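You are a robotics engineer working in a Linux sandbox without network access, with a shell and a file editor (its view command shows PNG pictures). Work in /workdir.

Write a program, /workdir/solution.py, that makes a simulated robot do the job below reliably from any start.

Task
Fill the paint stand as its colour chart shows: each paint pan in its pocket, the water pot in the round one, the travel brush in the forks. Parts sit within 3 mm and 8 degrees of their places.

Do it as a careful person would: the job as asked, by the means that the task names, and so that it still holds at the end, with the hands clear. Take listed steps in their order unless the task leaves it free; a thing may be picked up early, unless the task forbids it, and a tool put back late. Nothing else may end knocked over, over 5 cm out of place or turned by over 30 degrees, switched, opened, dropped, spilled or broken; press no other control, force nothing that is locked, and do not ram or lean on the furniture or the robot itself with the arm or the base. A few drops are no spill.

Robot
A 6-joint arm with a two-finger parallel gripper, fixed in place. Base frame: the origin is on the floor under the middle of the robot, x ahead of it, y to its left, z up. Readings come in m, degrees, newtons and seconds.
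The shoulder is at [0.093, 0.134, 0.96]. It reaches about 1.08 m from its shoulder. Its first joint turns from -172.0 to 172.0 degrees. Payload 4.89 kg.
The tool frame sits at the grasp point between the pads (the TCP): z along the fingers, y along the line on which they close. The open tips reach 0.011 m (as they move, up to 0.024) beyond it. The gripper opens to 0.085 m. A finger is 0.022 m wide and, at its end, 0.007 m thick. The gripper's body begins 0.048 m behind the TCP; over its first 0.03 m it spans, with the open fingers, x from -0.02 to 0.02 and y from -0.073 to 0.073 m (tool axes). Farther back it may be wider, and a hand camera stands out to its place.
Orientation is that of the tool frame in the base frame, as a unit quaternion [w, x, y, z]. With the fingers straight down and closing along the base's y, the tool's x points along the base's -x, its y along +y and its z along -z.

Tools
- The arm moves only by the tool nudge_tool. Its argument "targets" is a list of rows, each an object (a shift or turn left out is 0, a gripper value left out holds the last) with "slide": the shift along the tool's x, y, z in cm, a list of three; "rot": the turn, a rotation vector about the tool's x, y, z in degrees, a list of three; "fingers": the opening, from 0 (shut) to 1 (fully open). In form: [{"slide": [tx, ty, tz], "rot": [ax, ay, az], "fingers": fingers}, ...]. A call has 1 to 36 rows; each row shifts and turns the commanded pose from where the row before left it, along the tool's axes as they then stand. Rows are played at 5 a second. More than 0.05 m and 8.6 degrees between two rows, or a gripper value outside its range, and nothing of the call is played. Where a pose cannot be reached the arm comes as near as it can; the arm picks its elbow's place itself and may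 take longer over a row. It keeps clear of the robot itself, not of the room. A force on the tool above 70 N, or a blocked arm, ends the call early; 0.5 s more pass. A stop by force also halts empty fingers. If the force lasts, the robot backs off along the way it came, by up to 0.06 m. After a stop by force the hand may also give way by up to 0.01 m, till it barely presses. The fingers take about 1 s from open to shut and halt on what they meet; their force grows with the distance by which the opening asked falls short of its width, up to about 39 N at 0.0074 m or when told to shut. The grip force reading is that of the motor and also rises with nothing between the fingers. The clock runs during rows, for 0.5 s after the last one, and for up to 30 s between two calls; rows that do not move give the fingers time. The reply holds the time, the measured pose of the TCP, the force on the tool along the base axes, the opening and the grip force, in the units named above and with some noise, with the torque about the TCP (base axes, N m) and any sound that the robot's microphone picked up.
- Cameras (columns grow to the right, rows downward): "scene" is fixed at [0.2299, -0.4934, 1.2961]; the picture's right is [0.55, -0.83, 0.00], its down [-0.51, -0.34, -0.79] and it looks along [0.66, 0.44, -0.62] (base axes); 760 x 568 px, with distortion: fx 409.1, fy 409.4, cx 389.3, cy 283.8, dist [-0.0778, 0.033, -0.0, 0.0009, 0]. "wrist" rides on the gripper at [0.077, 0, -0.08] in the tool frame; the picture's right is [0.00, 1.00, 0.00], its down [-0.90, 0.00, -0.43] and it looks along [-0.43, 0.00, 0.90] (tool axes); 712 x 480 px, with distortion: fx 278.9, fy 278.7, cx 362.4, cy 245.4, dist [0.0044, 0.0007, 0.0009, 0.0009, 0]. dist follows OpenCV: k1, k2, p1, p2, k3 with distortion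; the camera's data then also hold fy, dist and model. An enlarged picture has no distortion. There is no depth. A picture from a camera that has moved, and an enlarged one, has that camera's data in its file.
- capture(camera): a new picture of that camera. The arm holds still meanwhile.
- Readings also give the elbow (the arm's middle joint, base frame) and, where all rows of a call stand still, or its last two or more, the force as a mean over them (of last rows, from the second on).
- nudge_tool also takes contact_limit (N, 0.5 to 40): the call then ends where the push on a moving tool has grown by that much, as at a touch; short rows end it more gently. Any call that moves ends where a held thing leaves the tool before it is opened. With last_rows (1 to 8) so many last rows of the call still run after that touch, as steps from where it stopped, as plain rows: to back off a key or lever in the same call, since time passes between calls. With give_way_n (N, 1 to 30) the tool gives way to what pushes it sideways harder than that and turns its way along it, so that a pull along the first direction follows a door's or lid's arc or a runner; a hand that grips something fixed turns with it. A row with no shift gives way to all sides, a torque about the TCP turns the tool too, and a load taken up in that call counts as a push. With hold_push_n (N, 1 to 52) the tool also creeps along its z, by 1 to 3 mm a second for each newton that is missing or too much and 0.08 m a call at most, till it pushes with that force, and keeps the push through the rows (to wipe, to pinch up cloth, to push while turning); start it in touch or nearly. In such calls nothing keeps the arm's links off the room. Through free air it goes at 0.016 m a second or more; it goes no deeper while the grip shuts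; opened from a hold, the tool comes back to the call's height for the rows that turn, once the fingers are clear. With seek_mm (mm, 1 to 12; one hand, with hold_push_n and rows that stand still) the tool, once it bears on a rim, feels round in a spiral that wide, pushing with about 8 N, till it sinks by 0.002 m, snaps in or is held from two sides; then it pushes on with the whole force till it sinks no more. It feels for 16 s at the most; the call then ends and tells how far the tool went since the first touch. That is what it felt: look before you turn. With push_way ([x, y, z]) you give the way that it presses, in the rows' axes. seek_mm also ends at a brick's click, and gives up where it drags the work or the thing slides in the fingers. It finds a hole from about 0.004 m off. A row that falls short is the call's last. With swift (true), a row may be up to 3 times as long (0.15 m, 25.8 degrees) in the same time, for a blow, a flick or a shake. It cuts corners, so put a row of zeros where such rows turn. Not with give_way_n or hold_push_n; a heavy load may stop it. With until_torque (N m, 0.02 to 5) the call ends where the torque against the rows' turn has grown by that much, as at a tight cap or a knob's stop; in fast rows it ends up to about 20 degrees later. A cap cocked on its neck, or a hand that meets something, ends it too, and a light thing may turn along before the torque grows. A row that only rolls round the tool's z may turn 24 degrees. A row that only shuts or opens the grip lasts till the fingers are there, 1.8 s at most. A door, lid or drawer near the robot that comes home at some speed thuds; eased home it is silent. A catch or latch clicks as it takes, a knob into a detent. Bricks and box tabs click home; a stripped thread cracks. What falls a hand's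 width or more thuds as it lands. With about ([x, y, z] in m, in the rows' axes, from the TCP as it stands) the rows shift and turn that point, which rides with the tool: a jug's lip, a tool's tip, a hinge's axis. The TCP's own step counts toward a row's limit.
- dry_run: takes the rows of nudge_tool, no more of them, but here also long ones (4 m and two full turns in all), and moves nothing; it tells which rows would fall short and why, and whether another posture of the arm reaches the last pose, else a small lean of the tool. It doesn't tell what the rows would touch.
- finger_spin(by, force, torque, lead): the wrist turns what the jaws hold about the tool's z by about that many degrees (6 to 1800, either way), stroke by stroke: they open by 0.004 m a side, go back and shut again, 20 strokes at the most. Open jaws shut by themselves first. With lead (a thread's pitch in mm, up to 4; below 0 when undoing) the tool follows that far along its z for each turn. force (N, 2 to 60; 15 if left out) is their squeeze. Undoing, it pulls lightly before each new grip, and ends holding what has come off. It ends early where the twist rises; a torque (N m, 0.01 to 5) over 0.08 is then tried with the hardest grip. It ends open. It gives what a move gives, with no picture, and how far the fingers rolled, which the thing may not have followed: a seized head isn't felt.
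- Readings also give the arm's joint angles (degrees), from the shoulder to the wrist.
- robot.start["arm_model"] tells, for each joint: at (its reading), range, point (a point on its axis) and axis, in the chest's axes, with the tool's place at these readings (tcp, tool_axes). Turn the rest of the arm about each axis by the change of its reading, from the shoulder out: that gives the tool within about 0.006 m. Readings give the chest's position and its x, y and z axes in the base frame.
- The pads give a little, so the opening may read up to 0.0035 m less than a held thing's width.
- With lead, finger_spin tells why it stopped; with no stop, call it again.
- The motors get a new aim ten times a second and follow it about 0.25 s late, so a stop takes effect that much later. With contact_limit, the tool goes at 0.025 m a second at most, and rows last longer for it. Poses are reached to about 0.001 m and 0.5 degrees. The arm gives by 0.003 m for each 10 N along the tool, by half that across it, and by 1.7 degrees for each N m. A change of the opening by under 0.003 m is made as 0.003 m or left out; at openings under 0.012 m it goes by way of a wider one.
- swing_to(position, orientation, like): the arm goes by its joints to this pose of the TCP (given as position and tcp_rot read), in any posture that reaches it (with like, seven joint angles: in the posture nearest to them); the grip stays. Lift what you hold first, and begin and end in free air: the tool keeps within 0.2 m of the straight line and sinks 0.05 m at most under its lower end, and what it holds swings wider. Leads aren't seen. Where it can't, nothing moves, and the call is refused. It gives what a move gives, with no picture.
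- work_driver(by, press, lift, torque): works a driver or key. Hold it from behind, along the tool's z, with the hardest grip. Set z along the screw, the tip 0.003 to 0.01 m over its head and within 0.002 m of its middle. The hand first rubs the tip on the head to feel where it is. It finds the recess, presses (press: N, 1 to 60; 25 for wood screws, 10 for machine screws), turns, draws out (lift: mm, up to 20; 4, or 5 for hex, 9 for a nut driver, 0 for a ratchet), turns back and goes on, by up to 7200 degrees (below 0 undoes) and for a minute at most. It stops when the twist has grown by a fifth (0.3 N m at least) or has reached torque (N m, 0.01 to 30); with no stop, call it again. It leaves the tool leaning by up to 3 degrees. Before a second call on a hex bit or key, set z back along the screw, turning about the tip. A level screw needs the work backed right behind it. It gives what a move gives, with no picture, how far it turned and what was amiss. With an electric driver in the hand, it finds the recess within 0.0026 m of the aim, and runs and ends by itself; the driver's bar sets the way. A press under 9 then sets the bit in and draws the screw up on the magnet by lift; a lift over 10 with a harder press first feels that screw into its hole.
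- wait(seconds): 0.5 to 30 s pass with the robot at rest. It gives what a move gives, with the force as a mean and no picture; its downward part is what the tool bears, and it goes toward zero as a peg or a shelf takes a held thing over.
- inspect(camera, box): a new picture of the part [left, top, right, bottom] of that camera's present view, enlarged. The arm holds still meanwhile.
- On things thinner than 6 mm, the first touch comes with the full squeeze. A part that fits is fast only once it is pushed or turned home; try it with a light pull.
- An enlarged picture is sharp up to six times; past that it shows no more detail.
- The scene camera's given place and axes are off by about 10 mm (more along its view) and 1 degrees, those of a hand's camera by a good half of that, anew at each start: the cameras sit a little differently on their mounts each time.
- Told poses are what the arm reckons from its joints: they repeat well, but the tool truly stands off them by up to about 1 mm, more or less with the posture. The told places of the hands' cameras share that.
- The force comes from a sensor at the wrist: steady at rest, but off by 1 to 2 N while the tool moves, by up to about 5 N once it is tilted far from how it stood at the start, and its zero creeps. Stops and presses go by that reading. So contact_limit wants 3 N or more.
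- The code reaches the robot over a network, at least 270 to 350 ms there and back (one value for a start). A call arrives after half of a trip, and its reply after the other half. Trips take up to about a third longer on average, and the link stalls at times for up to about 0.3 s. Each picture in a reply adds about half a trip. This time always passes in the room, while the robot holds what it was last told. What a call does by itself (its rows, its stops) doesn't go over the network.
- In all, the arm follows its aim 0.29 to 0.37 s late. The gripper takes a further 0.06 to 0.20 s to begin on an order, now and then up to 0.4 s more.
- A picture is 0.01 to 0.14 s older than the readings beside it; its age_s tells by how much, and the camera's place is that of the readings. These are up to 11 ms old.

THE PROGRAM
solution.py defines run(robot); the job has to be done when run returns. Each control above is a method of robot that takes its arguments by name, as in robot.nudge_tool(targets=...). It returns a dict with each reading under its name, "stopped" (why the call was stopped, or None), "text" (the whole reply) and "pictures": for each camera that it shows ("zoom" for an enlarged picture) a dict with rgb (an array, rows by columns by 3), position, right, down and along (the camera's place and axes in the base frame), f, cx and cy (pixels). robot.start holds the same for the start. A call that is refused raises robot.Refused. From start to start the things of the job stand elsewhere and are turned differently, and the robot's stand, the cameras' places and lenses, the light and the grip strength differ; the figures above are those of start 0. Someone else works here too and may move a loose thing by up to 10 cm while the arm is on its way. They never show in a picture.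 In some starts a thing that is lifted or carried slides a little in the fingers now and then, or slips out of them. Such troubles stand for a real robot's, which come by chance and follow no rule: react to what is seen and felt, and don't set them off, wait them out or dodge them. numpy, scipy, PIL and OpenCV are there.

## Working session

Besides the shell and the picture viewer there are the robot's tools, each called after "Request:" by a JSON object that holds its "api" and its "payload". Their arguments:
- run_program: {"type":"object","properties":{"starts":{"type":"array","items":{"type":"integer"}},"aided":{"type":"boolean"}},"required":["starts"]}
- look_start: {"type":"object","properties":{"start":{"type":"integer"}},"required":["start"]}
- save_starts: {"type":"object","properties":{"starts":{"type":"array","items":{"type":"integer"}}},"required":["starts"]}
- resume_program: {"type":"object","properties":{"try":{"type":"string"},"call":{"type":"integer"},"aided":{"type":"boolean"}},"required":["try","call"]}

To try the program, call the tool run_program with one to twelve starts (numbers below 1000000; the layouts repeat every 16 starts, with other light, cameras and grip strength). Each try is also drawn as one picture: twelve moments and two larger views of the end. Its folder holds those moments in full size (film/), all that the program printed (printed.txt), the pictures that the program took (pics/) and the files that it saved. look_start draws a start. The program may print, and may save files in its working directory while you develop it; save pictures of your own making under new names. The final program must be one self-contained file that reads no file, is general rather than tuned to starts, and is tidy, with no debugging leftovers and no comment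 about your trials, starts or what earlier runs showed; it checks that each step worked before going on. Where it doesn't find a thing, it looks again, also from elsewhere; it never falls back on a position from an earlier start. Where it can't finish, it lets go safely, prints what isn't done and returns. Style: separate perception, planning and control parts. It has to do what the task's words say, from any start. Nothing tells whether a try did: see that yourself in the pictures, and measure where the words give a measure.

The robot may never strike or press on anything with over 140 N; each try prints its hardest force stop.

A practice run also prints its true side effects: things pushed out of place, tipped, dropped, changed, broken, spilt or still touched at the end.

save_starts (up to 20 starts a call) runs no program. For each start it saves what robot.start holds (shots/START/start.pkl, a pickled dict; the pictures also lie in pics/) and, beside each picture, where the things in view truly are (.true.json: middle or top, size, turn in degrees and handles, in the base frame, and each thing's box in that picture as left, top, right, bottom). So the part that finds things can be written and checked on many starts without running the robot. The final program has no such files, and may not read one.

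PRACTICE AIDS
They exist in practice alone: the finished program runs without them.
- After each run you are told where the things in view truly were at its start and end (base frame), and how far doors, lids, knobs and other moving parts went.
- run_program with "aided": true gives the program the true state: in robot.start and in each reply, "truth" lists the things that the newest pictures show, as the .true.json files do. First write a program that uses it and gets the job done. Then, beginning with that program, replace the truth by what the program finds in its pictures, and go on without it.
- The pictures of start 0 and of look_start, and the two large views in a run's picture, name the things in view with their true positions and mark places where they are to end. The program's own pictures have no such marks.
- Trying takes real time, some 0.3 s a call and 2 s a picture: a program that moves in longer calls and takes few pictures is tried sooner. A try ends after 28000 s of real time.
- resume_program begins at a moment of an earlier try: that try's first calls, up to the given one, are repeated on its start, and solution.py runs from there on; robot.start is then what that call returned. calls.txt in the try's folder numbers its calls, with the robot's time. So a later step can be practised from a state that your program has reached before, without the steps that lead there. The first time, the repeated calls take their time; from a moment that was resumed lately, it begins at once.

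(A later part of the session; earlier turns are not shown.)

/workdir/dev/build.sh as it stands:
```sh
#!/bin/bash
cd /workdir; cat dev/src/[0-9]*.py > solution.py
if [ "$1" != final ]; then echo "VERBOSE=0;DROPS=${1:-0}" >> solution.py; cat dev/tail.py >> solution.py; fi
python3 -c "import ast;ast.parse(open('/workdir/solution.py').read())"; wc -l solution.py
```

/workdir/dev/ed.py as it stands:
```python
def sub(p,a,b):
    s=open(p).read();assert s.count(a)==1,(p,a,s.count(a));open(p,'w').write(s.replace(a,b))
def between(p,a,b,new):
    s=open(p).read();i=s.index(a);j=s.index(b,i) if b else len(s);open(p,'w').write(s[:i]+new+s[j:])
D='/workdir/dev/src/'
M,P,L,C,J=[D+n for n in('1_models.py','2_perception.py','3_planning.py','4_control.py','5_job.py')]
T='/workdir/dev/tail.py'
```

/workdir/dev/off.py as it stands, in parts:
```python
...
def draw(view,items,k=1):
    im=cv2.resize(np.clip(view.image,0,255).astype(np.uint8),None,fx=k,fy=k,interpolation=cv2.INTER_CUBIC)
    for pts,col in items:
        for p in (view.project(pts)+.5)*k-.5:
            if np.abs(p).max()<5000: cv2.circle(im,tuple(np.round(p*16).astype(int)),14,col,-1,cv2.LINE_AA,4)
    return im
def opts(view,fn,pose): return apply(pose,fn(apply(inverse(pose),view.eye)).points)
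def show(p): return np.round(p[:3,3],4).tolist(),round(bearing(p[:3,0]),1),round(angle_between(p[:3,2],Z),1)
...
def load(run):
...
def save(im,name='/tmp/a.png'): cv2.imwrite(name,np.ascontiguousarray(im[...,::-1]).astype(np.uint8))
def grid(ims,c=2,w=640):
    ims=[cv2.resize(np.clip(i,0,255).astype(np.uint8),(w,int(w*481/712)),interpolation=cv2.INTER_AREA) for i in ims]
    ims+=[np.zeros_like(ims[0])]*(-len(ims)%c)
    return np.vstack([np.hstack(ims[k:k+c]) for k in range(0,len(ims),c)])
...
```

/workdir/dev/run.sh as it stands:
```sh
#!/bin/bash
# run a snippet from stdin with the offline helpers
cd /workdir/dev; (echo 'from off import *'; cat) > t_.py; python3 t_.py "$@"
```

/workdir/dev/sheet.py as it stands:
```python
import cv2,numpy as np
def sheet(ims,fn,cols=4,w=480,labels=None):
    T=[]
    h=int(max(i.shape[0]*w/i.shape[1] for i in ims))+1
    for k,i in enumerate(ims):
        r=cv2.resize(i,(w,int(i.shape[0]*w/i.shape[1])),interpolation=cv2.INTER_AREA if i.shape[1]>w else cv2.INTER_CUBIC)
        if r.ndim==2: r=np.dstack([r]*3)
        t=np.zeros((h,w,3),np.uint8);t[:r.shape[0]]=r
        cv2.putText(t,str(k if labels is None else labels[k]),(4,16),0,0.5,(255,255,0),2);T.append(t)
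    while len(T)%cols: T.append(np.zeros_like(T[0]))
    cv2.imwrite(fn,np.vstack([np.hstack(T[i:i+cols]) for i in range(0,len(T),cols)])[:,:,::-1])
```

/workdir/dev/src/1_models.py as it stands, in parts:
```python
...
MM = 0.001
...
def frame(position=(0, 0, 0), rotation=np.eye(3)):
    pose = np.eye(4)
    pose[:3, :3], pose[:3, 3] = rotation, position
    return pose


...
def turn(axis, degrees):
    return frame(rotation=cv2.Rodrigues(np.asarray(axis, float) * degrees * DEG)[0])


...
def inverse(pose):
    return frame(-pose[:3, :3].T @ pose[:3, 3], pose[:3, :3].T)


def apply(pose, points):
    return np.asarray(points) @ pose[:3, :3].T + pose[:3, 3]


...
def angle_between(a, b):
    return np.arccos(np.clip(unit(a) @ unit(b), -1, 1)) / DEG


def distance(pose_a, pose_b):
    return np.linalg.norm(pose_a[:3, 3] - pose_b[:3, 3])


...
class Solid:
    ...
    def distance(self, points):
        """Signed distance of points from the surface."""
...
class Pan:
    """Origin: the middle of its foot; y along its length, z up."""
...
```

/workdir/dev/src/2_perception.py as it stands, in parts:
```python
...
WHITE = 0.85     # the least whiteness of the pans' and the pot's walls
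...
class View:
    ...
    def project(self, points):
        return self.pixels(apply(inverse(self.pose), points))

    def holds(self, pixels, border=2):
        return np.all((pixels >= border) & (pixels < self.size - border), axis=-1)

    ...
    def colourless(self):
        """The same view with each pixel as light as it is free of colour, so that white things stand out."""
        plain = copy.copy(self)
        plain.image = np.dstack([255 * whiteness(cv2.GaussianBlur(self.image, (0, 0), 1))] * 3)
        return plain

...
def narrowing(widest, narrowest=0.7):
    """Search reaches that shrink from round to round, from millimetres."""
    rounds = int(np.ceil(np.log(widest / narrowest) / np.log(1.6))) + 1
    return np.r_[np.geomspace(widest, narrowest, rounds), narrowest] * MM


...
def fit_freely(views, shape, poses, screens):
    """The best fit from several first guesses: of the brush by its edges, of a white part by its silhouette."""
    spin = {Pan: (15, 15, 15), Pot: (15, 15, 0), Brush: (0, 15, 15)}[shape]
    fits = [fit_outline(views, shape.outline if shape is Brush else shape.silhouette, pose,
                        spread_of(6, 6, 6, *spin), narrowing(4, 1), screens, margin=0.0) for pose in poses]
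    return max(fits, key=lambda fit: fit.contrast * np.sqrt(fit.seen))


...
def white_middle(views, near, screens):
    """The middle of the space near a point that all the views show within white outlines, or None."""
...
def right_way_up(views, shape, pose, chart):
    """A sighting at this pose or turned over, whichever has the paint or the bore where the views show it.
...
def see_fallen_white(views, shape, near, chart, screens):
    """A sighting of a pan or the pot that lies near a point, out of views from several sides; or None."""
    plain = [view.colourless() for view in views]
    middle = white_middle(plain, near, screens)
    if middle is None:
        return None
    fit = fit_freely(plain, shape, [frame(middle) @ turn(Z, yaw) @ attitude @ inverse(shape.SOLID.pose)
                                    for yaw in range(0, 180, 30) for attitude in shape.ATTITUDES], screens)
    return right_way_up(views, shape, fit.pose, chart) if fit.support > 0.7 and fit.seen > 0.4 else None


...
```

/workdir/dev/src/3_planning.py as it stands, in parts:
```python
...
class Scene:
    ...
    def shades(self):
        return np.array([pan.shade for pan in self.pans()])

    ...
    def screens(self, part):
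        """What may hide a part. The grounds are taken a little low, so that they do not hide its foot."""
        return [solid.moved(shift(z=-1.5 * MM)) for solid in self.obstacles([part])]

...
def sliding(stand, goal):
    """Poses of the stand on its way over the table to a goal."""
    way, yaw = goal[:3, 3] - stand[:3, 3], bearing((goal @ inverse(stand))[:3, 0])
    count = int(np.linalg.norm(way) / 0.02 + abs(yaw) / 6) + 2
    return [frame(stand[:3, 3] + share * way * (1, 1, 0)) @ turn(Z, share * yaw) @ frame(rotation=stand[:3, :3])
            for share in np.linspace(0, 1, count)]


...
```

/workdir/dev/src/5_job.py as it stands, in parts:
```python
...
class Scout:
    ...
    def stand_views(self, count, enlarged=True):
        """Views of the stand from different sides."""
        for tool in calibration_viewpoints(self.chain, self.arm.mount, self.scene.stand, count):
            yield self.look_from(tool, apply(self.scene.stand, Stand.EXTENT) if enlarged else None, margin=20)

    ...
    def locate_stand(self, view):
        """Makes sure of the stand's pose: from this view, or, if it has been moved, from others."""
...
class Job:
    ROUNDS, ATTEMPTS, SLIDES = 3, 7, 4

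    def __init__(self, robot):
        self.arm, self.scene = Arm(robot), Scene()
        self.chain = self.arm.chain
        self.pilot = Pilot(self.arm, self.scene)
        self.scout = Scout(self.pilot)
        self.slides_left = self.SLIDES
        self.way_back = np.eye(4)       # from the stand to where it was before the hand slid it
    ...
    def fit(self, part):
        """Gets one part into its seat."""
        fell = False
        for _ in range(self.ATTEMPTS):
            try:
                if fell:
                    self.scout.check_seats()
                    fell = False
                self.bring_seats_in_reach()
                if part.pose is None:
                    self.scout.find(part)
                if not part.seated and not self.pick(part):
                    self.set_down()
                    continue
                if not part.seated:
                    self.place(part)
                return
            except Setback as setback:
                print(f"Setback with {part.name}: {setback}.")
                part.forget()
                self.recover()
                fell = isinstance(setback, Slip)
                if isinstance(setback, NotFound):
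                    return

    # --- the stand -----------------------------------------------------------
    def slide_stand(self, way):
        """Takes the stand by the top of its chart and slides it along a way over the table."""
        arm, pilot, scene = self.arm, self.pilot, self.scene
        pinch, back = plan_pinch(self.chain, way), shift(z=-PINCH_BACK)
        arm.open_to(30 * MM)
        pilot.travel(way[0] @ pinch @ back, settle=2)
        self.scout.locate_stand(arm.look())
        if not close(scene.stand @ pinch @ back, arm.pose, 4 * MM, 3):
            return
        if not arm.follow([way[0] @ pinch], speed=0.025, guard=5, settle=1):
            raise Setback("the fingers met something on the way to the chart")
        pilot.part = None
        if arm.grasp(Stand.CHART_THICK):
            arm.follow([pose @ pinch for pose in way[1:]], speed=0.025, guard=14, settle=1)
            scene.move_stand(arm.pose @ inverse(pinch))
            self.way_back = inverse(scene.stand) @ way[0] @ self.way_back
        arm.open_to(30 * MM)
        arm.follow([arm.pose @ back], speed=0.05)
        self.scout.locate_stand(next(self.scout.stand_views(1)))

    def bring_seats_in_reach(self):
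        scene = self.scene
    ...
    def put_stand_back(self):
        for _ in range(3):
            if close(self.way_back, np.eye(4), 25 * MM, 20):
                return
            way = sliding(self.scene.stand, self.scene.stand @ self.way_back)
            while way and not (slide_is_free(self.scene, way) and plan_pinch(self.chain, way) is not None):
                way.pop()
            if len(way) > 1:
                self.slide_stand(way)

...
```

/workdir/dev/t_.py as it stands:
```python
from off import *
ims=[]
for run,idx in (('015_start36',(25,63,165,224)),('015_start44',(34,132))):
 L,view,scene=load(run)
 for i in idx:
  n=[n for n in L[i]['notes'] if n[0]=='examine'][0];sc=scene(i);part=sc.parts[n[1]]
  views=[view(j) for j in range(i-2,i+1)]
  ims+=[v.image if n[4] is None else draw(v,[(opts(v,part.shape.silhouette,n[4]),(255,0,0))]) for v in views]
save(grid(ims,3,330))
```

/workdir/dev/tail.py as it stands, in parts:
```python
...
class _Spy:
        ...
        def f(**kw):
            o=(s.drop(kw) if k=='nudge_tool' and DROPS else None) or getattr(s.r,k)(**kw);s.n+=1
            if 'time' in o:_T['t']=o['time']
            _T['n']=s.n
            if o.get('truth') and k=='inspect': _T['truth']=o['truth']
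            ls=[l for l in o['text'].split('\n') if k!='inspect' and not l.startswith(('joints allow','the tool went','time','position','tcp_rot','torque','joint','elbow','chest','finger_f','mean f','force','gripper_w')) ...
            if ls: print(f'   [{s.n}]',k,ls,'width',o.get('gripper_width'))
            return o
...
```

View /tmp/a.png

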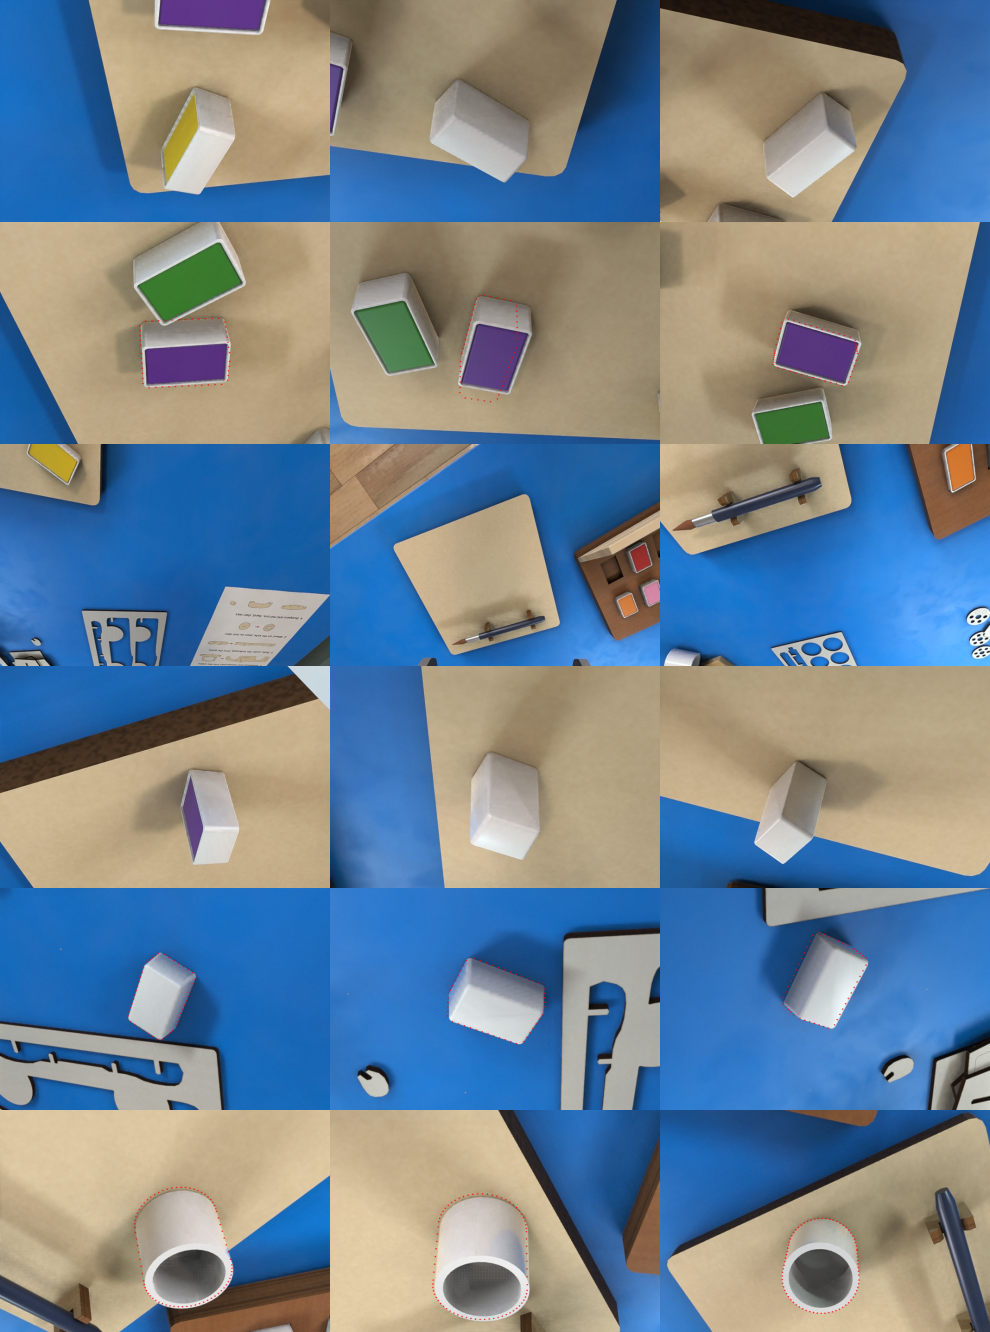

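```bash
cd /workdir/dev; cp -r src src_v3; python3 - <<'E'
from ed import *
between(P,"def white_middle(views, near, screens):","def right_way_up",'''def white_shapes(view):
    """How surely each pixel of a colourless view lies within something white, from 0 to 1."""
    layers = [(view.image[..., 0] > 255 * level).astype(np.uint8) for level in WHITE + np.array([-0.13, -0.07, 0])]
    for layer in layers:
        cv2.drawContours(layer, cv2.findContours(layer, cv2.RETR_EXTERNAL, cv2.CHAIN_APPROX_SIMPLE)[0], -1, 1, -1)
    return np.mean(layers, axis=0, dtype=np.float32)


def white_guesses(views, shape, near, screens, count=12):
    """The poses near a point at which a part's silhouettes best match what is white in all the views."""
    space = near + np.stack(np.meshgrid(*[np.arange(-24, 25, 2) * MM] * 3), axis=-1).reshape(-1, 3)
    for solid in screens:
        space = space[solid.distance(space) > 2 * MM]
    attitudes = [turn(Z, yaw) @ attitude @ inverse(shape.SOLID.pose)
                 for yaw in range(0, 180, 15) for attitude in shape.ATTITUDES]
    skin, scores = shape.SOLID.skin(5 * MM), np.zeros((len(attitudes), len(space)))
    for view in views:
        scale = np.linalg.norm(near - view.eye) / view.focal / (0.7 * MM)
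        white = cv2.resize(white_shapes(view), None, fx=scale, fy=scale, interpolation=cv2.INTER_AREA)
        column, row = np.clip(scale * view.project(space), 0, np.array(white.shape[::-1]) - 1).astype(int).T
        for score, attitude in zip(scores, attitudes):
            hull = scale * (view.project(near + apply(attitude, skin)) - view.project(near)) + 45
            inside = cv2.fillConvexPoly(np.zeros((91, 91), np.float32), cv2.convexHull(np.int32(hull.round())), 1)
            border = cv2.dilate(inside, np.ones((9, 9))) - inside
            score += cv2.filter2D(white, -1, inside / inside.sum() - border / border.sum())[row, column]
    best = np.argsort(-scores.max(axis=1, initial=0))[:count]
    return [frame(space[scores[k].argmax()]) @ attitudes[k] for k in best
            if scores[k].max(initial=0) > 0.2 * len(views)]


''')
between(P,"    middle = white_middle(plain, near, screens)","    return right_way_up",'''    guesses = white_guesses(plain, shape, near, screens)
    if not guesses:
        return None
    fit = fit_freely(plain, shape, guesses, screens)
''')
E
cat > t6.py <<'E'
from off import *
NAMES='yellow red purple teal brown orange pink blue green black water travel'.split()
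for run in sys.argv[1:]:
  L,view,scene=load(run)
  for i,e in enumerate(L):
    for n in e['notes']:
      if n[0]!='examine' or n[1]==11: continue
      k=n[1];sc=scene(i);part=sc.parts[k];g=apply(n[2][0],part.shape.SOLID.pose[:3,3])
      tr=[t for j in range(i-3,i+1) for t in L[j]['truth'] or [] if t['name'].startswith(tuple(NAMES[:11])) and np.linalg.norm(np.array(t['centre'])-g)<.025][-1:]
      views=[view(j) for j in range(i-2,i+1)]
      if not all(v.holds(v.project(g[None]),100)[0] for v in views): continue
      t0=time.time()
      s=see_fallen_white(views,part.shape,g,sc.shades(),sc.screens(part))
      c=s and apply(s.pose,part.shape.SOLID.pose[:3,3])
      if not tr and not s: continue
      err=s and tr and np.linalg.norm(c-tr[0]['centre'])*1e3
      ok=bool(s and tr and err<3 and abs(angle_between(s.pose[:3,2],Z)-tr[0]['tilt'])<9)
      print('ok ' if ok else 'BAD',run,i,NAMES[k],'true',[(t['name'][:6],t['yaw'],t['tilt']) for t in tr],'got',s and (np.round((c-(tr[0]['centre'] if tr else 0))*1e3,1).tolist(),round(angle_between(s.pose[:3,2],Z))),round(time.time()-t0,1),flush=True)
E
(python3 t6.py 013_start17 013_start18 013_start20 013_start28 014_start41 015_start34 > /tmp/o1 2>&1 & python3 t6.py 015_start33 015_start36 015_start44 > /tmp/o2 2>&1; wait); cat /tmp/o1 /tmp/o2 | grep -c ^ok; cat /tmp/o1 /tmp/o2 | grep -v ^ok; tail -3 /tmp/o1
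```

```text
76
BAD 013_start28 137 water true [('black ', -129.0, 0)] got None 0.9
BAD 013_start28 155 water true [('black ', -129.0, 0)] got None 0.9
BAD 013_start28 162 water true [('brown ', 51.0, 0)] got None 0.9
BAD 014_start41 49 brown true [] got ([818.2, 141.2, 772.9], 1) 1.1
BAD 015_start36 25 yellow true [('yellow', -28.0, 89)] got None 1.1
BAD 015_start36 63 purple true [('purple', -101.0, 0)] got ([-1.0, -2.6, 2.7], 93) 1.1
BAD 015_start36 139 water true [('purple', 157.0, 180)] got None 1.0
BAD 015_start36 224 purple true [('purple', 66.0, 89)] got None 1.0
BAD 015_start36 276 water true [('purple', 66.0, 89)] got None 0.9
BAD 015_start44 34 purple true [] got ([1116.2, 185.5, 756.2], 179) 1.0
BAD 015_start44 38 purple true [] got ([1116.6, 185.6, 756.3], 176) 1.0
BAD 015_start44 42 purple true [] got ([1116.4, 185.4, 756.4], 178) 1.1
BAD 015_start44 46 purple true [] got ([1116.7, 185.4, 756.1], 176) 1.0
BAD 015_start44 50 purple true [] got ([1116.5, 185.6, 756.2], 176) 1.1
BAD 015_start44 54 purple true [] got ([1116.5, 185.6, 756.3], 176) 1.1
BAD 015_start44 75 yellow true [('purple', -105.0, 0)] got ([-10.3, -21.6, 1.1], 1) 1.1
BAD 015_start44 91 teal true [] got ([901.5, -204.9, 776.5], 1) 1.1
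BAD 015_start44 132 water true [('teal p', -75.0, 0)] got ([-9.5, -0.1, 10.8], 1) 1.0
BAD 015_start44 169 purple true [] got ([1116.5, 185.6, 756.1], 177) 1.0
BAD 015_start44 173 purple true [] got ([1116.3, 185.5, 756.3], 178) 1.0
BAD 015_start44 177 purple true [] got ([1116.7, 185.6, 756.4], 175) 1.0
BAD 015_start44 181 purple true [] got ([1116.7, 185.5, 756.2], 176) 1.0
BAD 015_start44 185 purple true [] got ([1116.8, 185.6, 756.0], 176) 1.0
BAD 015_start44 189 purple true [] got ([1116.5, 185.6, 756.0], 178) 1.0
BAD 015_start44 193 purple true [] got ([1116.4, 185.6, 756.5], 175) 1.0
BAD 015_start44 209 purple true [] got ([953.7, -91.1, 772.8], 171) 1.0
BAD 015_start44 213 purple true [] got ([1116.5, 185.6, 756.2], 176) 1.0
BAD 015_start44 217 purple true [] got ([1116.3, 185.5, 756.4], 176) 1.0
BAD 015_start44 221 purple true [] got ([1116.6, 185.5, 756.1], 176) 1.0
BAD 015_start44 225 purple true [] got ([1116.5, 185.5, 756.1], 179) 1.0
BAD 015_start44 229 purple true [] got ([1116.4, 185.5, 756.2], 177) 1.0
BAD 015_start44 233 purple true [] got ([1116.5, 185.7, 756.1], 179) 1.0
BAD 015_start44 237 purple true [] got ([1116.5, 185.4, 756.0], 177) 1.0
ok  015_start34 58 purple true [('purple', 48.0, 0)] got ([-0.7, -0.1, 1.2], 1) 1.1
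ok  015_start34 84 blue true [('blue p', -106.0, 0)] got ([-0.7, 0.6, 1.2], 5) 1.1
ok  015_start34 116 water true [('water ', -84.0, 90)] got ([-0.5, 0.5, 0.3], 89) 1.0
```

```bash
cd /workdir/dev; ./run.sh <<'E'
ims=[]
for run,idx in (('015_start36',(25,63,224)),('015_start44',(209,))):
 L,view,scene=load(run)
 for i in idx:
  n=[n for n in L[i]['notes'] if n[0]=='examine'][0];sc=scene(i);part=sc.parts[n[1]];g=apply(n[2][0],Pan.SOLID.pose[:3,3])
  views=[view(j) for j in range(i-2,i+1)];plain=[v.colourless() for v in views];print(views[0].cast)
  G=white_guesses(plain,Pan,g,sc.screens(part));print([show(p@Pan.SOLID.pose) for p in G[:3]])
  ims+=[draw(p,[(opts(p,Pan.silhouette,G[0]),(255,0,0))] if G else []) for p in plain]+[np.dstack([white_shapes(p)*255]*3) for p in plain]
  if G: f=fit_freely(plain,Pan,G,sc.screens(part));print(f.support,f.seen,f.contrast)
save(grid(ims,6,230))
E
```

```text
[1.03294366 0.99487291 0.97218343]
[([0.9295, 0.2469, 0.7759], np.float64(150.0), np.float64(90.0)), ([0.9295, 0.2469, 0.7759], np.float64(150.0), np.float64(0.0)), ([0.9295, 0.2469, 0.7759], np.float64(150.0), np.float64(45.0))]
0.6666666666666666 1.0 0.4890851236253394
[1.03294366 0.99487291 0.97218343]
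[([0.9016, 0.1689, 0.7744], np.float64(75.0), np.float64(0.0)), ([0.9016, 0.1689, 0.7744], np.float64(75.0), np.float64(45.0)), ([0.9016, 0.1689, 0.7744], np.float64(75.0), np.float64(90.0))]
0.7464788732394366 0.9861111111111112 0.5193416200205557
[1.03294366 0.99487291 0.97218343]
[([0.8744, 0.1334, 0.7819], np.float64(60.0), np.float64(90.0)), ([0.8744, 0.1334, 0.7819], np.float64(45.0), np.float64(90.0)), ([0.8744, 0.1334, 0.7819], np.float64(75.0), np.float64(90.0))]
0.6736111111111112 1.0 0.47989676139718285
[0.96657151 1.01505386 1.01837463]
[([0.9519, -0.0897, 0.7796], np.float64(45.0), np.float64(45.0)), ([0.9499, -0.0917, 0.7796], np.float64(60.0), np.float64(45.0)), ([0.9499, -0.0917, 0.7796], np.float64(30.0), np.float64(45.0))]
0.7884615384615384 0.7222222222222222 0.6579470505066749
```

View /tmp/a.png

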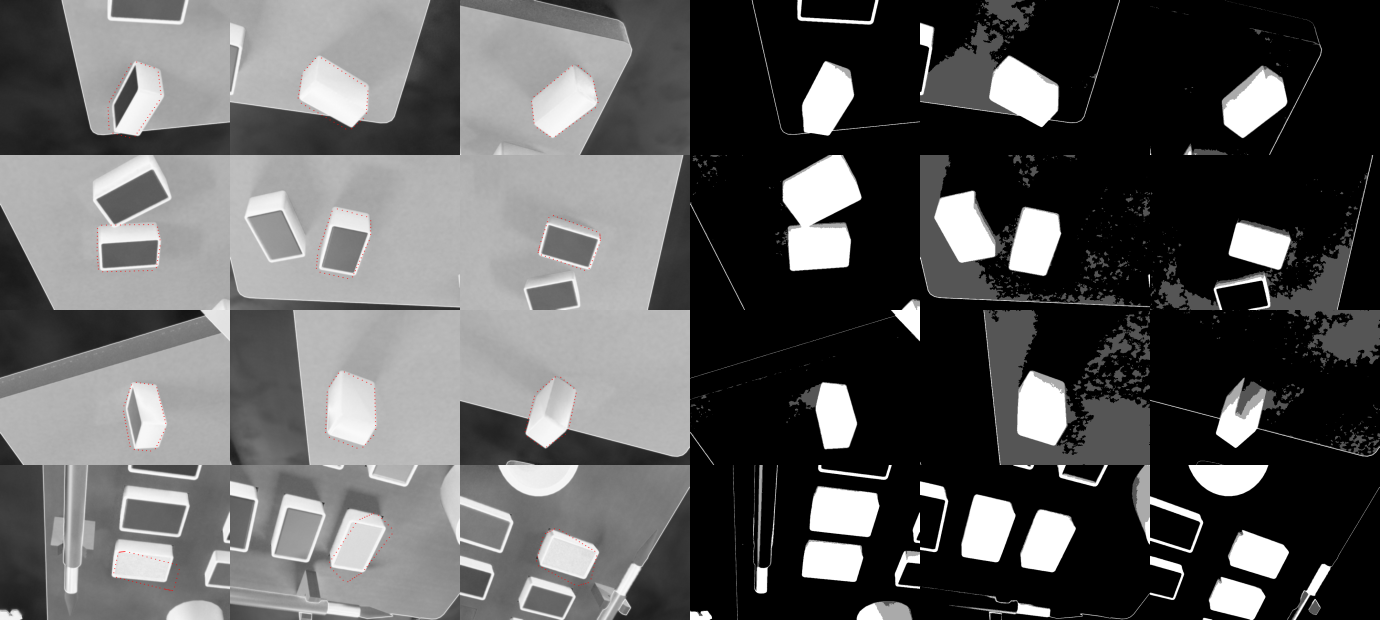

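```bash
cd /workdir/dev; python3 - <<'E'
from ed import *
sub(P,"narrowing(4, 1), screens, margin=0.0) for pose in poses]","narrowing(4, 1.5), screens, margin=0.0) for pose in poses]")
sub(P,'''    return right_way_up(views, shape, fit.pose, chart) if fit.support > 0.7 and fit.seen > 0.4 else None
''','''    apart = all(solid.distance((fit.pose @ shape.SOLID.pose)[None, :3, 3])[0] > 0 for solid in screens)
    return right_way_up(views, shape, fit.pose, chart) if apart and fit.support > 0.72 and fit.seen > 0.4 else None
''')
sub('t6.py',"      s=see_fallen_white(","      F=[];ff=S.fit_freely;S.fit_freely=lambda *a:F.append(ff(*a)) or F[-1]\n      s=see_fallen_white(")
sub('t6.py',"      c=s and apply","      S.fit_freely=ff\n      c=s and apply")
sub('t6.py',"      if not tr and not s: continue\n","      if not tr and not s: print('neg',F and round(F[0].support,2));continue\n")
sub('t6.py',"round(time.time()-t0,1)","F and round(F[0].support,2)")
E
(python3 t6.py 013_start17 013_start18 013_start20 013_start28 014_start41 015_start34 > /tmp/o1 2>&1 & python3 t6.py 015_start33 015_start36 015_start44 > /tmp/o2 2>&1; wait); cat /tmp/o1 /tmp/o2 | grep ^ok | awk '{print $NF}' | sort -n | xargs;  cat /tmp/o1 /tmp/o2 | grep ^neg | awk '{print $NF}' | sort -n | xargs; cat /tmp/o1 /tmp/o2 | grep ^BAD | grep -v "start44.*1116"
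```

```text
0.83 0.84 0.86 0.88 0.89 0.91 0.92 0.92 0.92 0.92 0.93 0.93 0.94 0.94 0.94 0.95 0.95 0.95 0.95 0.95 0.95 0.95 0.96 0.96 0.96 0.97 0.97 0.97 0.97 0.97 0.97 0.97 0.97 0.97 0.98 0.98 0.98 0.98 0.98 0.98 0.98 0.98 0.98 0.98 0.98 0.99 0.99 0.99 0.99 0.99 0.99 0.99 0.99 0.99 0.99 0.99 0.99 0.99 0.99 0.99 0.99 0.99 0.99 0.99 0.99 0.99 1.0 1.0 1.0 1.0 1.0 1.0 1.0 1.0 1.0 1.0 1.0
[] [] [] [] [] [] [] [] [] [] [] [] [] [] [] [] [] [] [] [] [] [] [] [] [] [] [] [] 0.19 0.2 0.33 0.33 0.33 0.34 0.34 0.35 0.35 0.37 0.37 0.39 0.39 0.4 0.4 0.41 0.41 0.41 0.44 0.45 0.46 0.46 0.47 0.47 0.47 0.47 0.47 0.48 0.48 0.48 0.49 0.49 0.49 0.49 0.49 0.49 0.5 0.51 0.51 0.52 0.52 0.52 0.53 0.53 0.54 0.55 0.55 0.56 0.56 0.57 0.58 0.58 0.6 0.6 0.6 0.61 0.62 0.62 0.62 0.63 0.63 0.64 0.64 0.64 0.64 0.65 0.66 0.66 0.67 0.67 0.67 0.67 0.67 0.67 0.68 0.68 0.69 0.69 0.69 0.7 0.7 0.7 0.71 0.72 0.72 0.87 0.92 0.98
BAD 013_start28 43 yellow true [('green ', -45.0, 0)] got None 0.99
BAD 013_start28 137 water true [('black ', -129.0, 0)] got None 0.32
BAD 013_start28 155 water true [('black ', -129.0, 0)] got None 0.48
BAD 013_start28 162 water true [('brown ', 51.0, 0)] got None 0.44
BAD 015_start33 269 yellow true [('yellow', 91.0, 89)] got ([0.3, 0.0, 5.0], 90) 0.84
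BAD 015_start36 139 water true [('purple', 157.0, 180)] got None 0.3
BAD 015_start36 199 purple true [] got ([1088.9, -20.4, 748.9], 123) 0.75
BAD 015_start36 276 water true [('purple', 66.0, 89)] got None 0.22
BAD 015_start44 75 yellow true [('purple', -105.0, 0)] got ([-10.3, -21.7, 1.2], 2) 0.97
BAD 015_start44 91 teal true [] got ([901.5, -205.0, 776.5], 1) 1.0
BAD 015_start44 132 water true [('teal p', -75.0, 0)] got ([-9.5, -0.1, 10.8], 1) 1.0
```

```bash
cd /workdir/dev; sed -n 158,168p ../runs/015_start36/calls.txt | cut -c1-220; ./run.sh <<'E'
L,view,scene=load('015_start36')
for i in range(58,62):
  print(i,L[i]['call'],show(L[i]['tool']),[(t['name'][:6],t['centre'],t['yaw'],t['tilt']) for t in L[i]['truth'] if t['name'][:4] in('purp','gree','yell')])
save(grid([view(59).image,view(60).image],2,560))
E
```

```text
158 487.3 s nudge_tool
159 490.3 s nudge_tool
160 490.7 s inspect
161 492.8 s nudge_tool
162 500.0 s nudge_tool
163 500.4 s inspect
164 503.7 s nudge_tool
165 506.7 s nudge_tool
166 510.1 s nudge_tool
167 512.3 s nudge_tool
168 512.7 s inspect
58 160 ([0.9071, -0.1191, 0.8318], np.float64(4.1), np.float64(178.7)) [('yellow', [0.929, 0.248, 0.775], -28.0, 89), ('purple', [0.921, 0.194, 0.772], -101.0, 0), ('green ', [0.895, 0.138, 0.772], -73.0, 0)]
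59 163 ([0.9173, 0.1944, 0.833], np.float64(168.5), np.float64(177.3)) [('yellow', [0.929, 0.248, 0.775], -28.0, 89), ('purple', [0.921, 0.194, 0.772], -101.0, 0), ('green ', [0.895, 0.138, 0.772], -73.0, 0)]
60 168 ([0.9438, 0.1926, 0.9329], np.float64(-176.3), np.float64(174.2)) [('yellow', [0.929, 0.248, 0.775], -28.0, 89), ('purple', [0.902, 0.17, 0.772], -101.0, 0), ('green ', [0.895, 0.138, 0.772], -73.0, 0)]
61 170 ([0.9099, 0.1186, 0.924], np.float64(-104.7), np.float64(146.2)) [('yellow', [0.929, 0.248, 0.775], -28.0, 89), ('purple', [0.902, 0.17, 0.772], -101.0, 0), ('green ', [0.895, 0.138, 0.772], -73.0, 0)]
```

View /tmp/a.png

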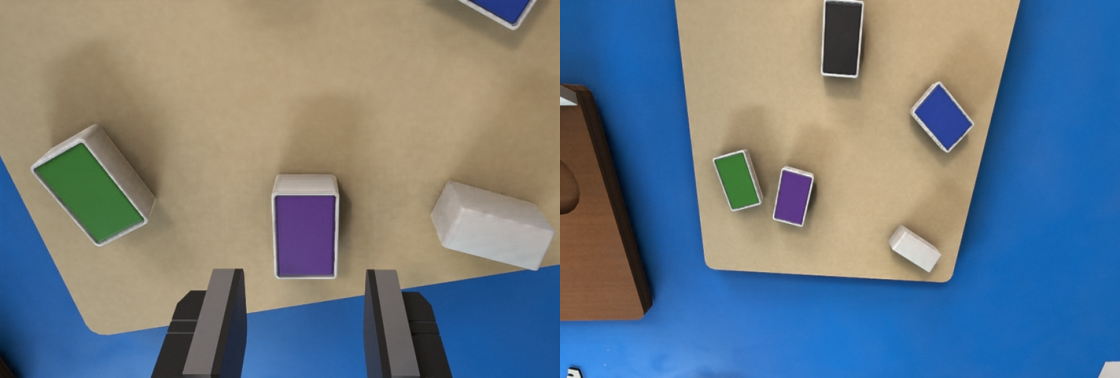

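```bash
cd /workdir/dev; python3 - <<'E'
from ed import *
sub(P,"apart and fit.support > 0.72","apart and fit.support > 0.78")
between(J,'''        """Gets one part into its seat."""''','''            try:
                if fell:''','''        """Gets one part into its seat, unless the same thing keeps going wrong."""
        fell, reasons = False, []
        for _ in range(self.ATTEMPTS):
''')
sub(J,'''                if isinstance(setback, NotFound):
                    return
''','''                reasons += [] if fell else [str(setback)]
                if isinstance(setback, NotFound) or reasons.count(str(setback)) == 3:
                    return
''')
sub(J,"ROUNDS, ATTEMPTS, SLIDES = 3, 7, 4","ROUNDS, ATTEMPTS, SLIDES = 3, 12, 4")
sub(J,'''            way = sliding(self.scene.stand, self.scene.stand @ self.way_back)
''','''            self.scout.locate_stand(next(self.scout.stand_views(1)))
            way = sliding(self.scene.stand, self.scene.stand @ self.way_back)
''')
E
./build.sh 3
```

```text
2270 solution.py
```

Request:
{"api": "run_program", "payload": {"starts": [33,36,49,55,59,62], "aided": true}}

```text
start 33: the program ran to its end; ended at 1016 s after 384 calls; force stops 0; side effects: none; picture: runs/016_start33/film.png
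truly, at the start (base frame, m): paint stand middle [0.771, -0.113, 0.813], turned -90.0 degrees; yellow paint pan middle [0.82, 0.197, 0.772], turned -82.0 degrees; orange paint pan middle [0.768, -0.399, 0.772], turned -10.0 degrees; red paint pan middle [0.727, 0.138, 0.772], turned 174.0 degrees; pink paint pan middle [0.714, -0.293, 0.772], turned -100.0 degrees; purple paint pan middle [0.82, 0.145, 0.772], turned -105.0 degrees; blue paint pan middle [0.765, 0.183, 0.772], turned 105.0 degrees; teal paint pan middle [0.774, -0.291, 0.772], turned -75.0 degrees; green paint pan middle [0.818, 0.091, 0.772], turned -65.0 degrees; brown paint pan middle [0.77, -0.347, 0.772], turned -95.0 degrees; black paint pan middle [0.774, 0.105, 0.772], turned -7.0 degrees; water pot middle [0.712, -0.389, 0.782], turned -90.0 degrees; travel brush middle [0.828, -0.346, 0.782], turned -90.0 degrees
truly, at the end (base frame, m): paint stand middle [0.771, -0.112, 0.813], turned -90.0 degrees; yellow paint pan middle [0.791, -0.024, 0.77], turned -90.0 degrees; orange paint pan middle [0.739, -0.025, 0.77], turned -91.0 degrees; red paint pan middle [0.791, -0.055, 0.77], turned -90.0 degrees; pink paint pan middle [0.739, -0.055, 0.77], turned -90.0 degrees; purple paint pan middle [0.791, -0.087, 0.77], turned 89.0 degrees; blue paint pan middle [0.739, -0.086, 0.77], turned 90.0 degrees; teal paint pan middle [0.791, -0.117, 0.77], turned -90.0 degrees; green paint pan middle [0.739, -0.117, 0.77], turned -90.0 degrees; brown paint pan middle [0.79, -0.149, 0.77], turned -91.0 degrees; black paint pan middle [0.739, -0.149, 0.77], turned -90.0 degrees; water pot middle [0.78, -0.197, 0.78], turned -57.0 degrees; travel brush middle [0.701, -0.117, 0.785], turned -90.0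 degrees; pan board middle [0.77, 0.145, 0.758], turned -90.0 degrees; brush board middle [0.77, -0.345, 0.768], turned -90.0 degrees; front bumper middle [0.993, -0.073, 0.751], turned -12.0 degrees
seated 12 real s 792 pics 123

start 36: the program ran to its end; ended at 2262 s after 773 calls; force stops 0; side effects: none; picture: runs/016_start36/film.png
truly, at the start (base frame, m): paint stand middle [0.92, -0.057, 0.813], turned 80.0 degrees; yellow paint pan middle [0.919, 0.231, 0.772], turned -85.0 degrees; orange paint pan middle [0.86, -0.341, 0.772], turned -97.0 degrees; red paint pan middle [0.87, 0.2, 0.772], turned -42.0 degrees; pink paint pan middle [0.808, -0.244, 0.772], turned -109.0 degrees; purple paint pan middle [0.92, 0.195, 0.772], turned -105.0 degrees; blue paint pan middle [0.856, 0.25, 0.772], turned 142.0 degrees; teal paint pan middle [0.868, -0.252, 0.772], turned -84.0 degrees; green paint pan middle [0.895, 0.138, 0.772], turned -73.0 degrees; brown paint pan middle [0.855, -0.307, 0.772], turned -104.0 degrees; black paint pan middle [0.826, 0.193, 0.772], turned -90.0 degrees; water pot middle [0.791, -0.339, 0.782], turned -99.0 degrees; travel brush middle [0.913, -0.315, 0.782], turned -99.0 degrees
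truly, at the end (base frame, m): paint stand middle [0.863, -0.064, 0.813], turned 88.0 degrees; yellow paint pan middle [0.841, -0.151, 0.77], turned -92.0 degrees; orange paint pan middle [0.892, -0.154, 0.77], turned -92.0 degrees; red paint pan middle [0.842, -0.12, 0.77], turned -92.0 degrees; pink paint pan middle [0.865, -0.252, 0.772], turned 98.0 degrees; purple paint pan middle [0.843, -0.09, 0.77], turned -92.0 degrees; blue paint pan middle [0.895, -0.092, 0.77], turned 87.0 degrees; teal paint pan middle [0.844, -0.059, 0.77], turned -92.0 degrees; green paint pan middle [0.896, -0.061, 0.77], turned -92.0 degrees; brown paint pan middle [0.845, -0.028, 0.77], turned -92.0 degrees; black paint pan middle [0.897, -0.03, 0.77], turned 88.0 degrees; water pot middle [0.856, 0.02, 0.78], turned -95.0 degrees; travel brush middle [0.932, -0.063, 0.785], turned 88.0 degrees; pan board middle [0.87, 0.195, 0.758], turned -90.0 degrees; wood chip middle [1.078, -0.076, 0.751], turned -102.0 degrees; front bumper middle [1.093, -0.023, 0.751], turned -12.0 degrees
seated 11 real s 1651 pics 292

start 49: the program ran to its end; ended at 1015 s after 414 calls; force stops 0; side effects: none; picture: runs/016_start49/film.png
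truly, at the start (base frame, m): paint stand middle [0.771, -0.113, 0.813], turned -90.0 degrees; yellow paint pan middle [0.82, 0.197, 0.772], turned -82.0 degrees; orange paint pan middle [0.768, -0.399, 0.772], turned -10.0 degrees; red paint pan middle [0.727, 0.138, 0.772], turned 174.0 degrees; pink paint pan middle [0.714, -0.293, 0.772], turned -100.0 degrees; purple paint pan middle [0.82, 0.145, 0.772], turned -105.0 degrees; blue paint pan middle [0.765, 0.183, 0.772], turned 105.0 degrees; teal paint pan middle [0.774, -0.291, 0.772], turned -75.0 degrees; green paint pan middle [0.818, 0.091, 0.772], turned -65.0 degrees; brown paint pan middle [0.77, -0.347, 0.772], turned -95.0 degrees; black paint pan middle [0.774, 0.105, 0.772], turned -7.0 degrees; water pot middle [0.712, -0.389, 0.782], turned -90.0 degrees; travel brush middle [0.828, -0.346, 0.782], turned -90.0 degrees
truly, at the end (base frame, m): paint stand middle [0.77, -0.111, 0.813], turned -91.0 degrees; yellow paint pan middle [0.791, -0.023, 0.77], turned -91.0 degrees; orange paint pan middle [0.739, -0.023, 0.77], turned 89.0 degrees; red paint pan middle [0.79, -0.054, 0.77], turned -91.0 degrees; pink paint pan middle [0.739, -0.053, 0.77], turned -91.0 degrees; purple paint pan middle [0.79, -0.085, 0.77], turned -91.0 degrees; blue paint pan middle [0.737, -0.085, 0.77], turned 89.0 degrees; teal paint pan middle [0.789, -0.116, 0.77], turned -91.0 degrees; green paint pan middle [0.737, -0.116, 0.77], turned -91.0 degrees; brown paint pan middle [0.789, -0.147, 0.77], turned -91.0 degrees; black paint pan middle [0.737, -0.146, 0.77], turned -91.0 degrees; water pot middle [0.778, -0.195, 0.78], turned -81.0 degrees; travel brush middle [0.7, -0.115, 0.785], turned -91.0 degrees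; front bumper middle [0.993, -0.073, 0.751], turned -12.0 degrees; wood chip middle [0.978, -0.126, 0.751], turned -102.0 degrees; rear bumper middle [1.017, -0.04, 0.751], turned -49.0 degrees
seated 12 real s 787 pics 140

start 55: the program ran to its end; ended at 1148 s after 410 calls; force stops 0; side effects: none; picture: runs/016_start55/film.png
truly, at the start (base frame, m): paint stand middle [0.792, -0.053, 0.813], turned -155.0 degrees; yellow paint pan middle [0.82, 0.247, 0.772], turned -82.0 degrees; orange paint pan middle [0.761, -0.347, 0.772], turned -5.0 degrees; red paint pan middle [0.811, 0.147, 0.772], turned 82.0 degrees; pink paint pan middle [0.698, -0.246, 0.772], turned -95.0 degrees; purple paint pan middle [0.79, 0.196, 0.772], turned 166.0 degrees; blue paint pan middle [0.739, 0.236, 0.772], turned 170.0 degrees; teal paint pan middle [0.758, -0.239, 0.772], turned -70.0 degrees; green paint pan middle [0.764, 0.144, 0.772], turned -124.0 degrees; brown paint pan middle [0.758, -0.295, 0.772], turned -90.0 degrees; black paint pan middle [0.726, 0.193, 0.772], turned -90.0 degrees; water pot middle [0.704, -0.342, 0.782], turned -85.0 degrees; travel brush middle [0.816, -0.29, 0.782], turned -85.0 degrees; pan board middle [0.77, 0.195, 0.758], turned -90.0 degrees
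truly, at the end (base frame, m): paint stand middle [0.792, -0.053, 0.813], turned -155.0 degrees; yellow paint pan middle [0.88, -0.034, 0.77], turned -155.0 degrees; orange paint pan middle [0.858, 0.013, 0.77], turned 24.0 degrees; red paint pan middle [0.851, -0.047, 0.77], turned 25.0 degrees; pink paint pan middle [0.83, 0.0, 0.77], turned -156.0 degrees; purple paint pan middle [0.823, -0.06, 0.77], turned -156.0 degrees; blue paint pan middle [0.802, -0.013, 0.77], turned -155.0 degrees; teal paint pan middle [0.795, -0.073, 0.77], turned -157.0 degrees; green paint pan middle [0.774, -0.026, 0.77], turned -156.0 degrees; brown paint pan middle [0.767, -0.086, 0.77], turned 24.0 degrees; black paint pan middle [0.746, -0.039, 0.77], turned -155.0 degrees; water pot middle [0.72, -0.097, 0.78], turned -70.0 degrees; travel brush middle [0.758, 0.007, 0.785], turned -155.0 degrees; pan board middle [0.77, 0.195, 0.758], turned -90.0 degrees; wood chip middle [0.978, -0.077, 0.751], turned -102.0 degrees; front bumper middle [0.993, -0.023, 0.751], turned -12.0 degrees
seated 12 real s 864 pics 134

start 59: the program ran to its end; ended at 1842 s after 651 calls; force stops 0; side effects: none; picture: runs/016_start59/film.png
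truly, at the start (base frame, m): paint stand middle [0.906, 0.063, 0.813], turned 11.0 degrees; yellow paint pan middle [0.92, 0.347, 0.772], turned -82.0 degrees; orange paint pan middle [0.857, -0.244, 0.772], turned -4.0 degrees; red paint pan middle [0.877, 0.3, 0.772], turned 6.0 degrees; pink paint pan middle [0.792, -0.144, 0.772], turned -94.0 degrees; purple paint pan middle [0.92, 0.295, 0.772], turned -105.0 degrees; blue paint pan middle [0.838, 0.345, 0.772], turned 56.0 degrees; teal paint pan middle [0.851, -0.136, 0.772], turned -69.0 degrees; green paint pan middle [0.894, 0.243, 0.772], turned -103.0 degrees; brown paint pan middle [0.836, -0.192, 0.772], turned 1.0 degrees; black paint pan middle [0.826, 0.293, 0.772], turned -90.0 degrees; water pot middle [0.8, -0.24, 0.782], turned -84.0 degrees; travel brush middle [0.911, -0.185, 0.782], turned -84.0 degrees
truly, at the end (base frame, m): paint stand middle [0.906, 0.065, 0.813], turned 11.0 degrees; yellow paint pan middle [0.816, 0.068, 0.77], turned 11.0 degrees; orange paint pan middle [0.825, 0.017, 0.77], turned 11.0 degrees; red paint pan middle [0.846, 0.074, 0.77], turned -170.0 degrees; pink paint pan middle [0.855, 0.023, 0.77], turned 11.0 degrees; purple paint pan middle [0.876, 0.08, 0.77], turned -169.0 degrees; blue paint pan middle [0.886, 0.029, 0.77], turned 11.0 degrees; teal paint pan middle [0.906, 0.086, 0.77], turned 11.0 degrees; green paint pan middle [0.916, 0.035, 0.77], turned -169.0 degrees; brown paint pan middle [0.937, 0.092, 0.77], turned 11.0 degrees; black paint pan middle [0.947, 0.04, 0.77], turned 11.0 degrees; water pot middle [0.986, 0.091, 0.78], turned 27.0 degrees; travel brush middle [0.924, -0.002, 0.785], turned 11.0 degrees; wood chip middle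 [1.078, 0.024, 0.751], turned -102.0 degrees; brush board middle [0.853, -0.19, 0.768], turned -84.0 degrees; front bumper middle [1.093, 0.077, 0.751], turned -12.0 degrees
seated 12 real s 1362 pics 228

start 62: the program ran to its end; ended at 1129 s after 408 calls; force stops 0; side effects: none; picture: runs/016_start62/film.png
truly, at the start (base frame, m): paint stand middle [0.863, 0.052, 0.813], turned 168.0 degrees; yellow paint pan middle [0.87, 0.347, 0.772], turned -82.0 degrees; orange paint pan middle [0.81, -0.244, 0.772], turned 5.0 degrees; red paint pan middle [0.819, 0.251, 0.772], turned -134.0 degrees; pink paint pan middle [0.731, -0.155, 0.772], turned -85.0 degrees; purple paint pan middle [0.869, 0.248, 0.772], turned 139.0 degrees; blue paint pan middle [0.856, 0.311, 0.772], turned -99.0 degrees; teal paint pan middle [0.789, -0.138, 0.772], turned -60.0 degrees; green paint pan middle [0.77, 0.244, 0.772], turned -157.0 degrees; brown paint pan middle [0.782, -0.192, 0.772], turned 130.0 degrees; black paint pan middle [0.776, 0.293, 0.772], turned -90.0 degrees; water pot middle [0.754, -0.248, 0.782], turned -75.0 degrees; travel brush middle [0.855, -0.177, 0.782], turned -75.0 degrees
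truly, at the end (base frame, m): paint stand middle [0.861, 0.053, 0.813], turned 167.0 degrees; yellow paint pan middle [0.943, 0.015, 0.77], turned -13.0 degrees; orange paint pan middle [0.955, 0.066, 0.77], turned -13.0 degrees; red paint pan middle [0.912, 0.022, 0.77], turned 167.0 degrees; pink paint pan middle [0.924, 0.072, 0.77], turned -13.0 degrees; purple paint pan middle [0.883, 0.029, 0.77], turned 167.0 degrees; blue paint pan middle [0.893, 0.079, 0.77], turned -13.0 degrees; teal paint pan middle [0.852, 0.035, 0.77], turned -13.0 degrees; green paint pan middle [0.863, 0.086, 0.77], turned 167.0 degrees; brown paint pan middle [0.822, 0.042, 0.77], turned 167.0 degrees; black paint pan middle [0.833, 0.093, 0.77], turned 167.0 degrees; water pot middle [0.777, 0.062, 0.78], turned -61.0 degrees; travel brush middle [0.871, 0.122, 0.785], turned 167.0 degrees; pan board middle [0.82, 0.295, 0.758], turned -90.0 degrees; front bumper middle [1.043, 0.077, 0.751], turned -12.0 degrees; rear bumper middle [1.067, 0.11, 0.751], turned -49.0 degrees
seated 12 real s 865 pics 125
```

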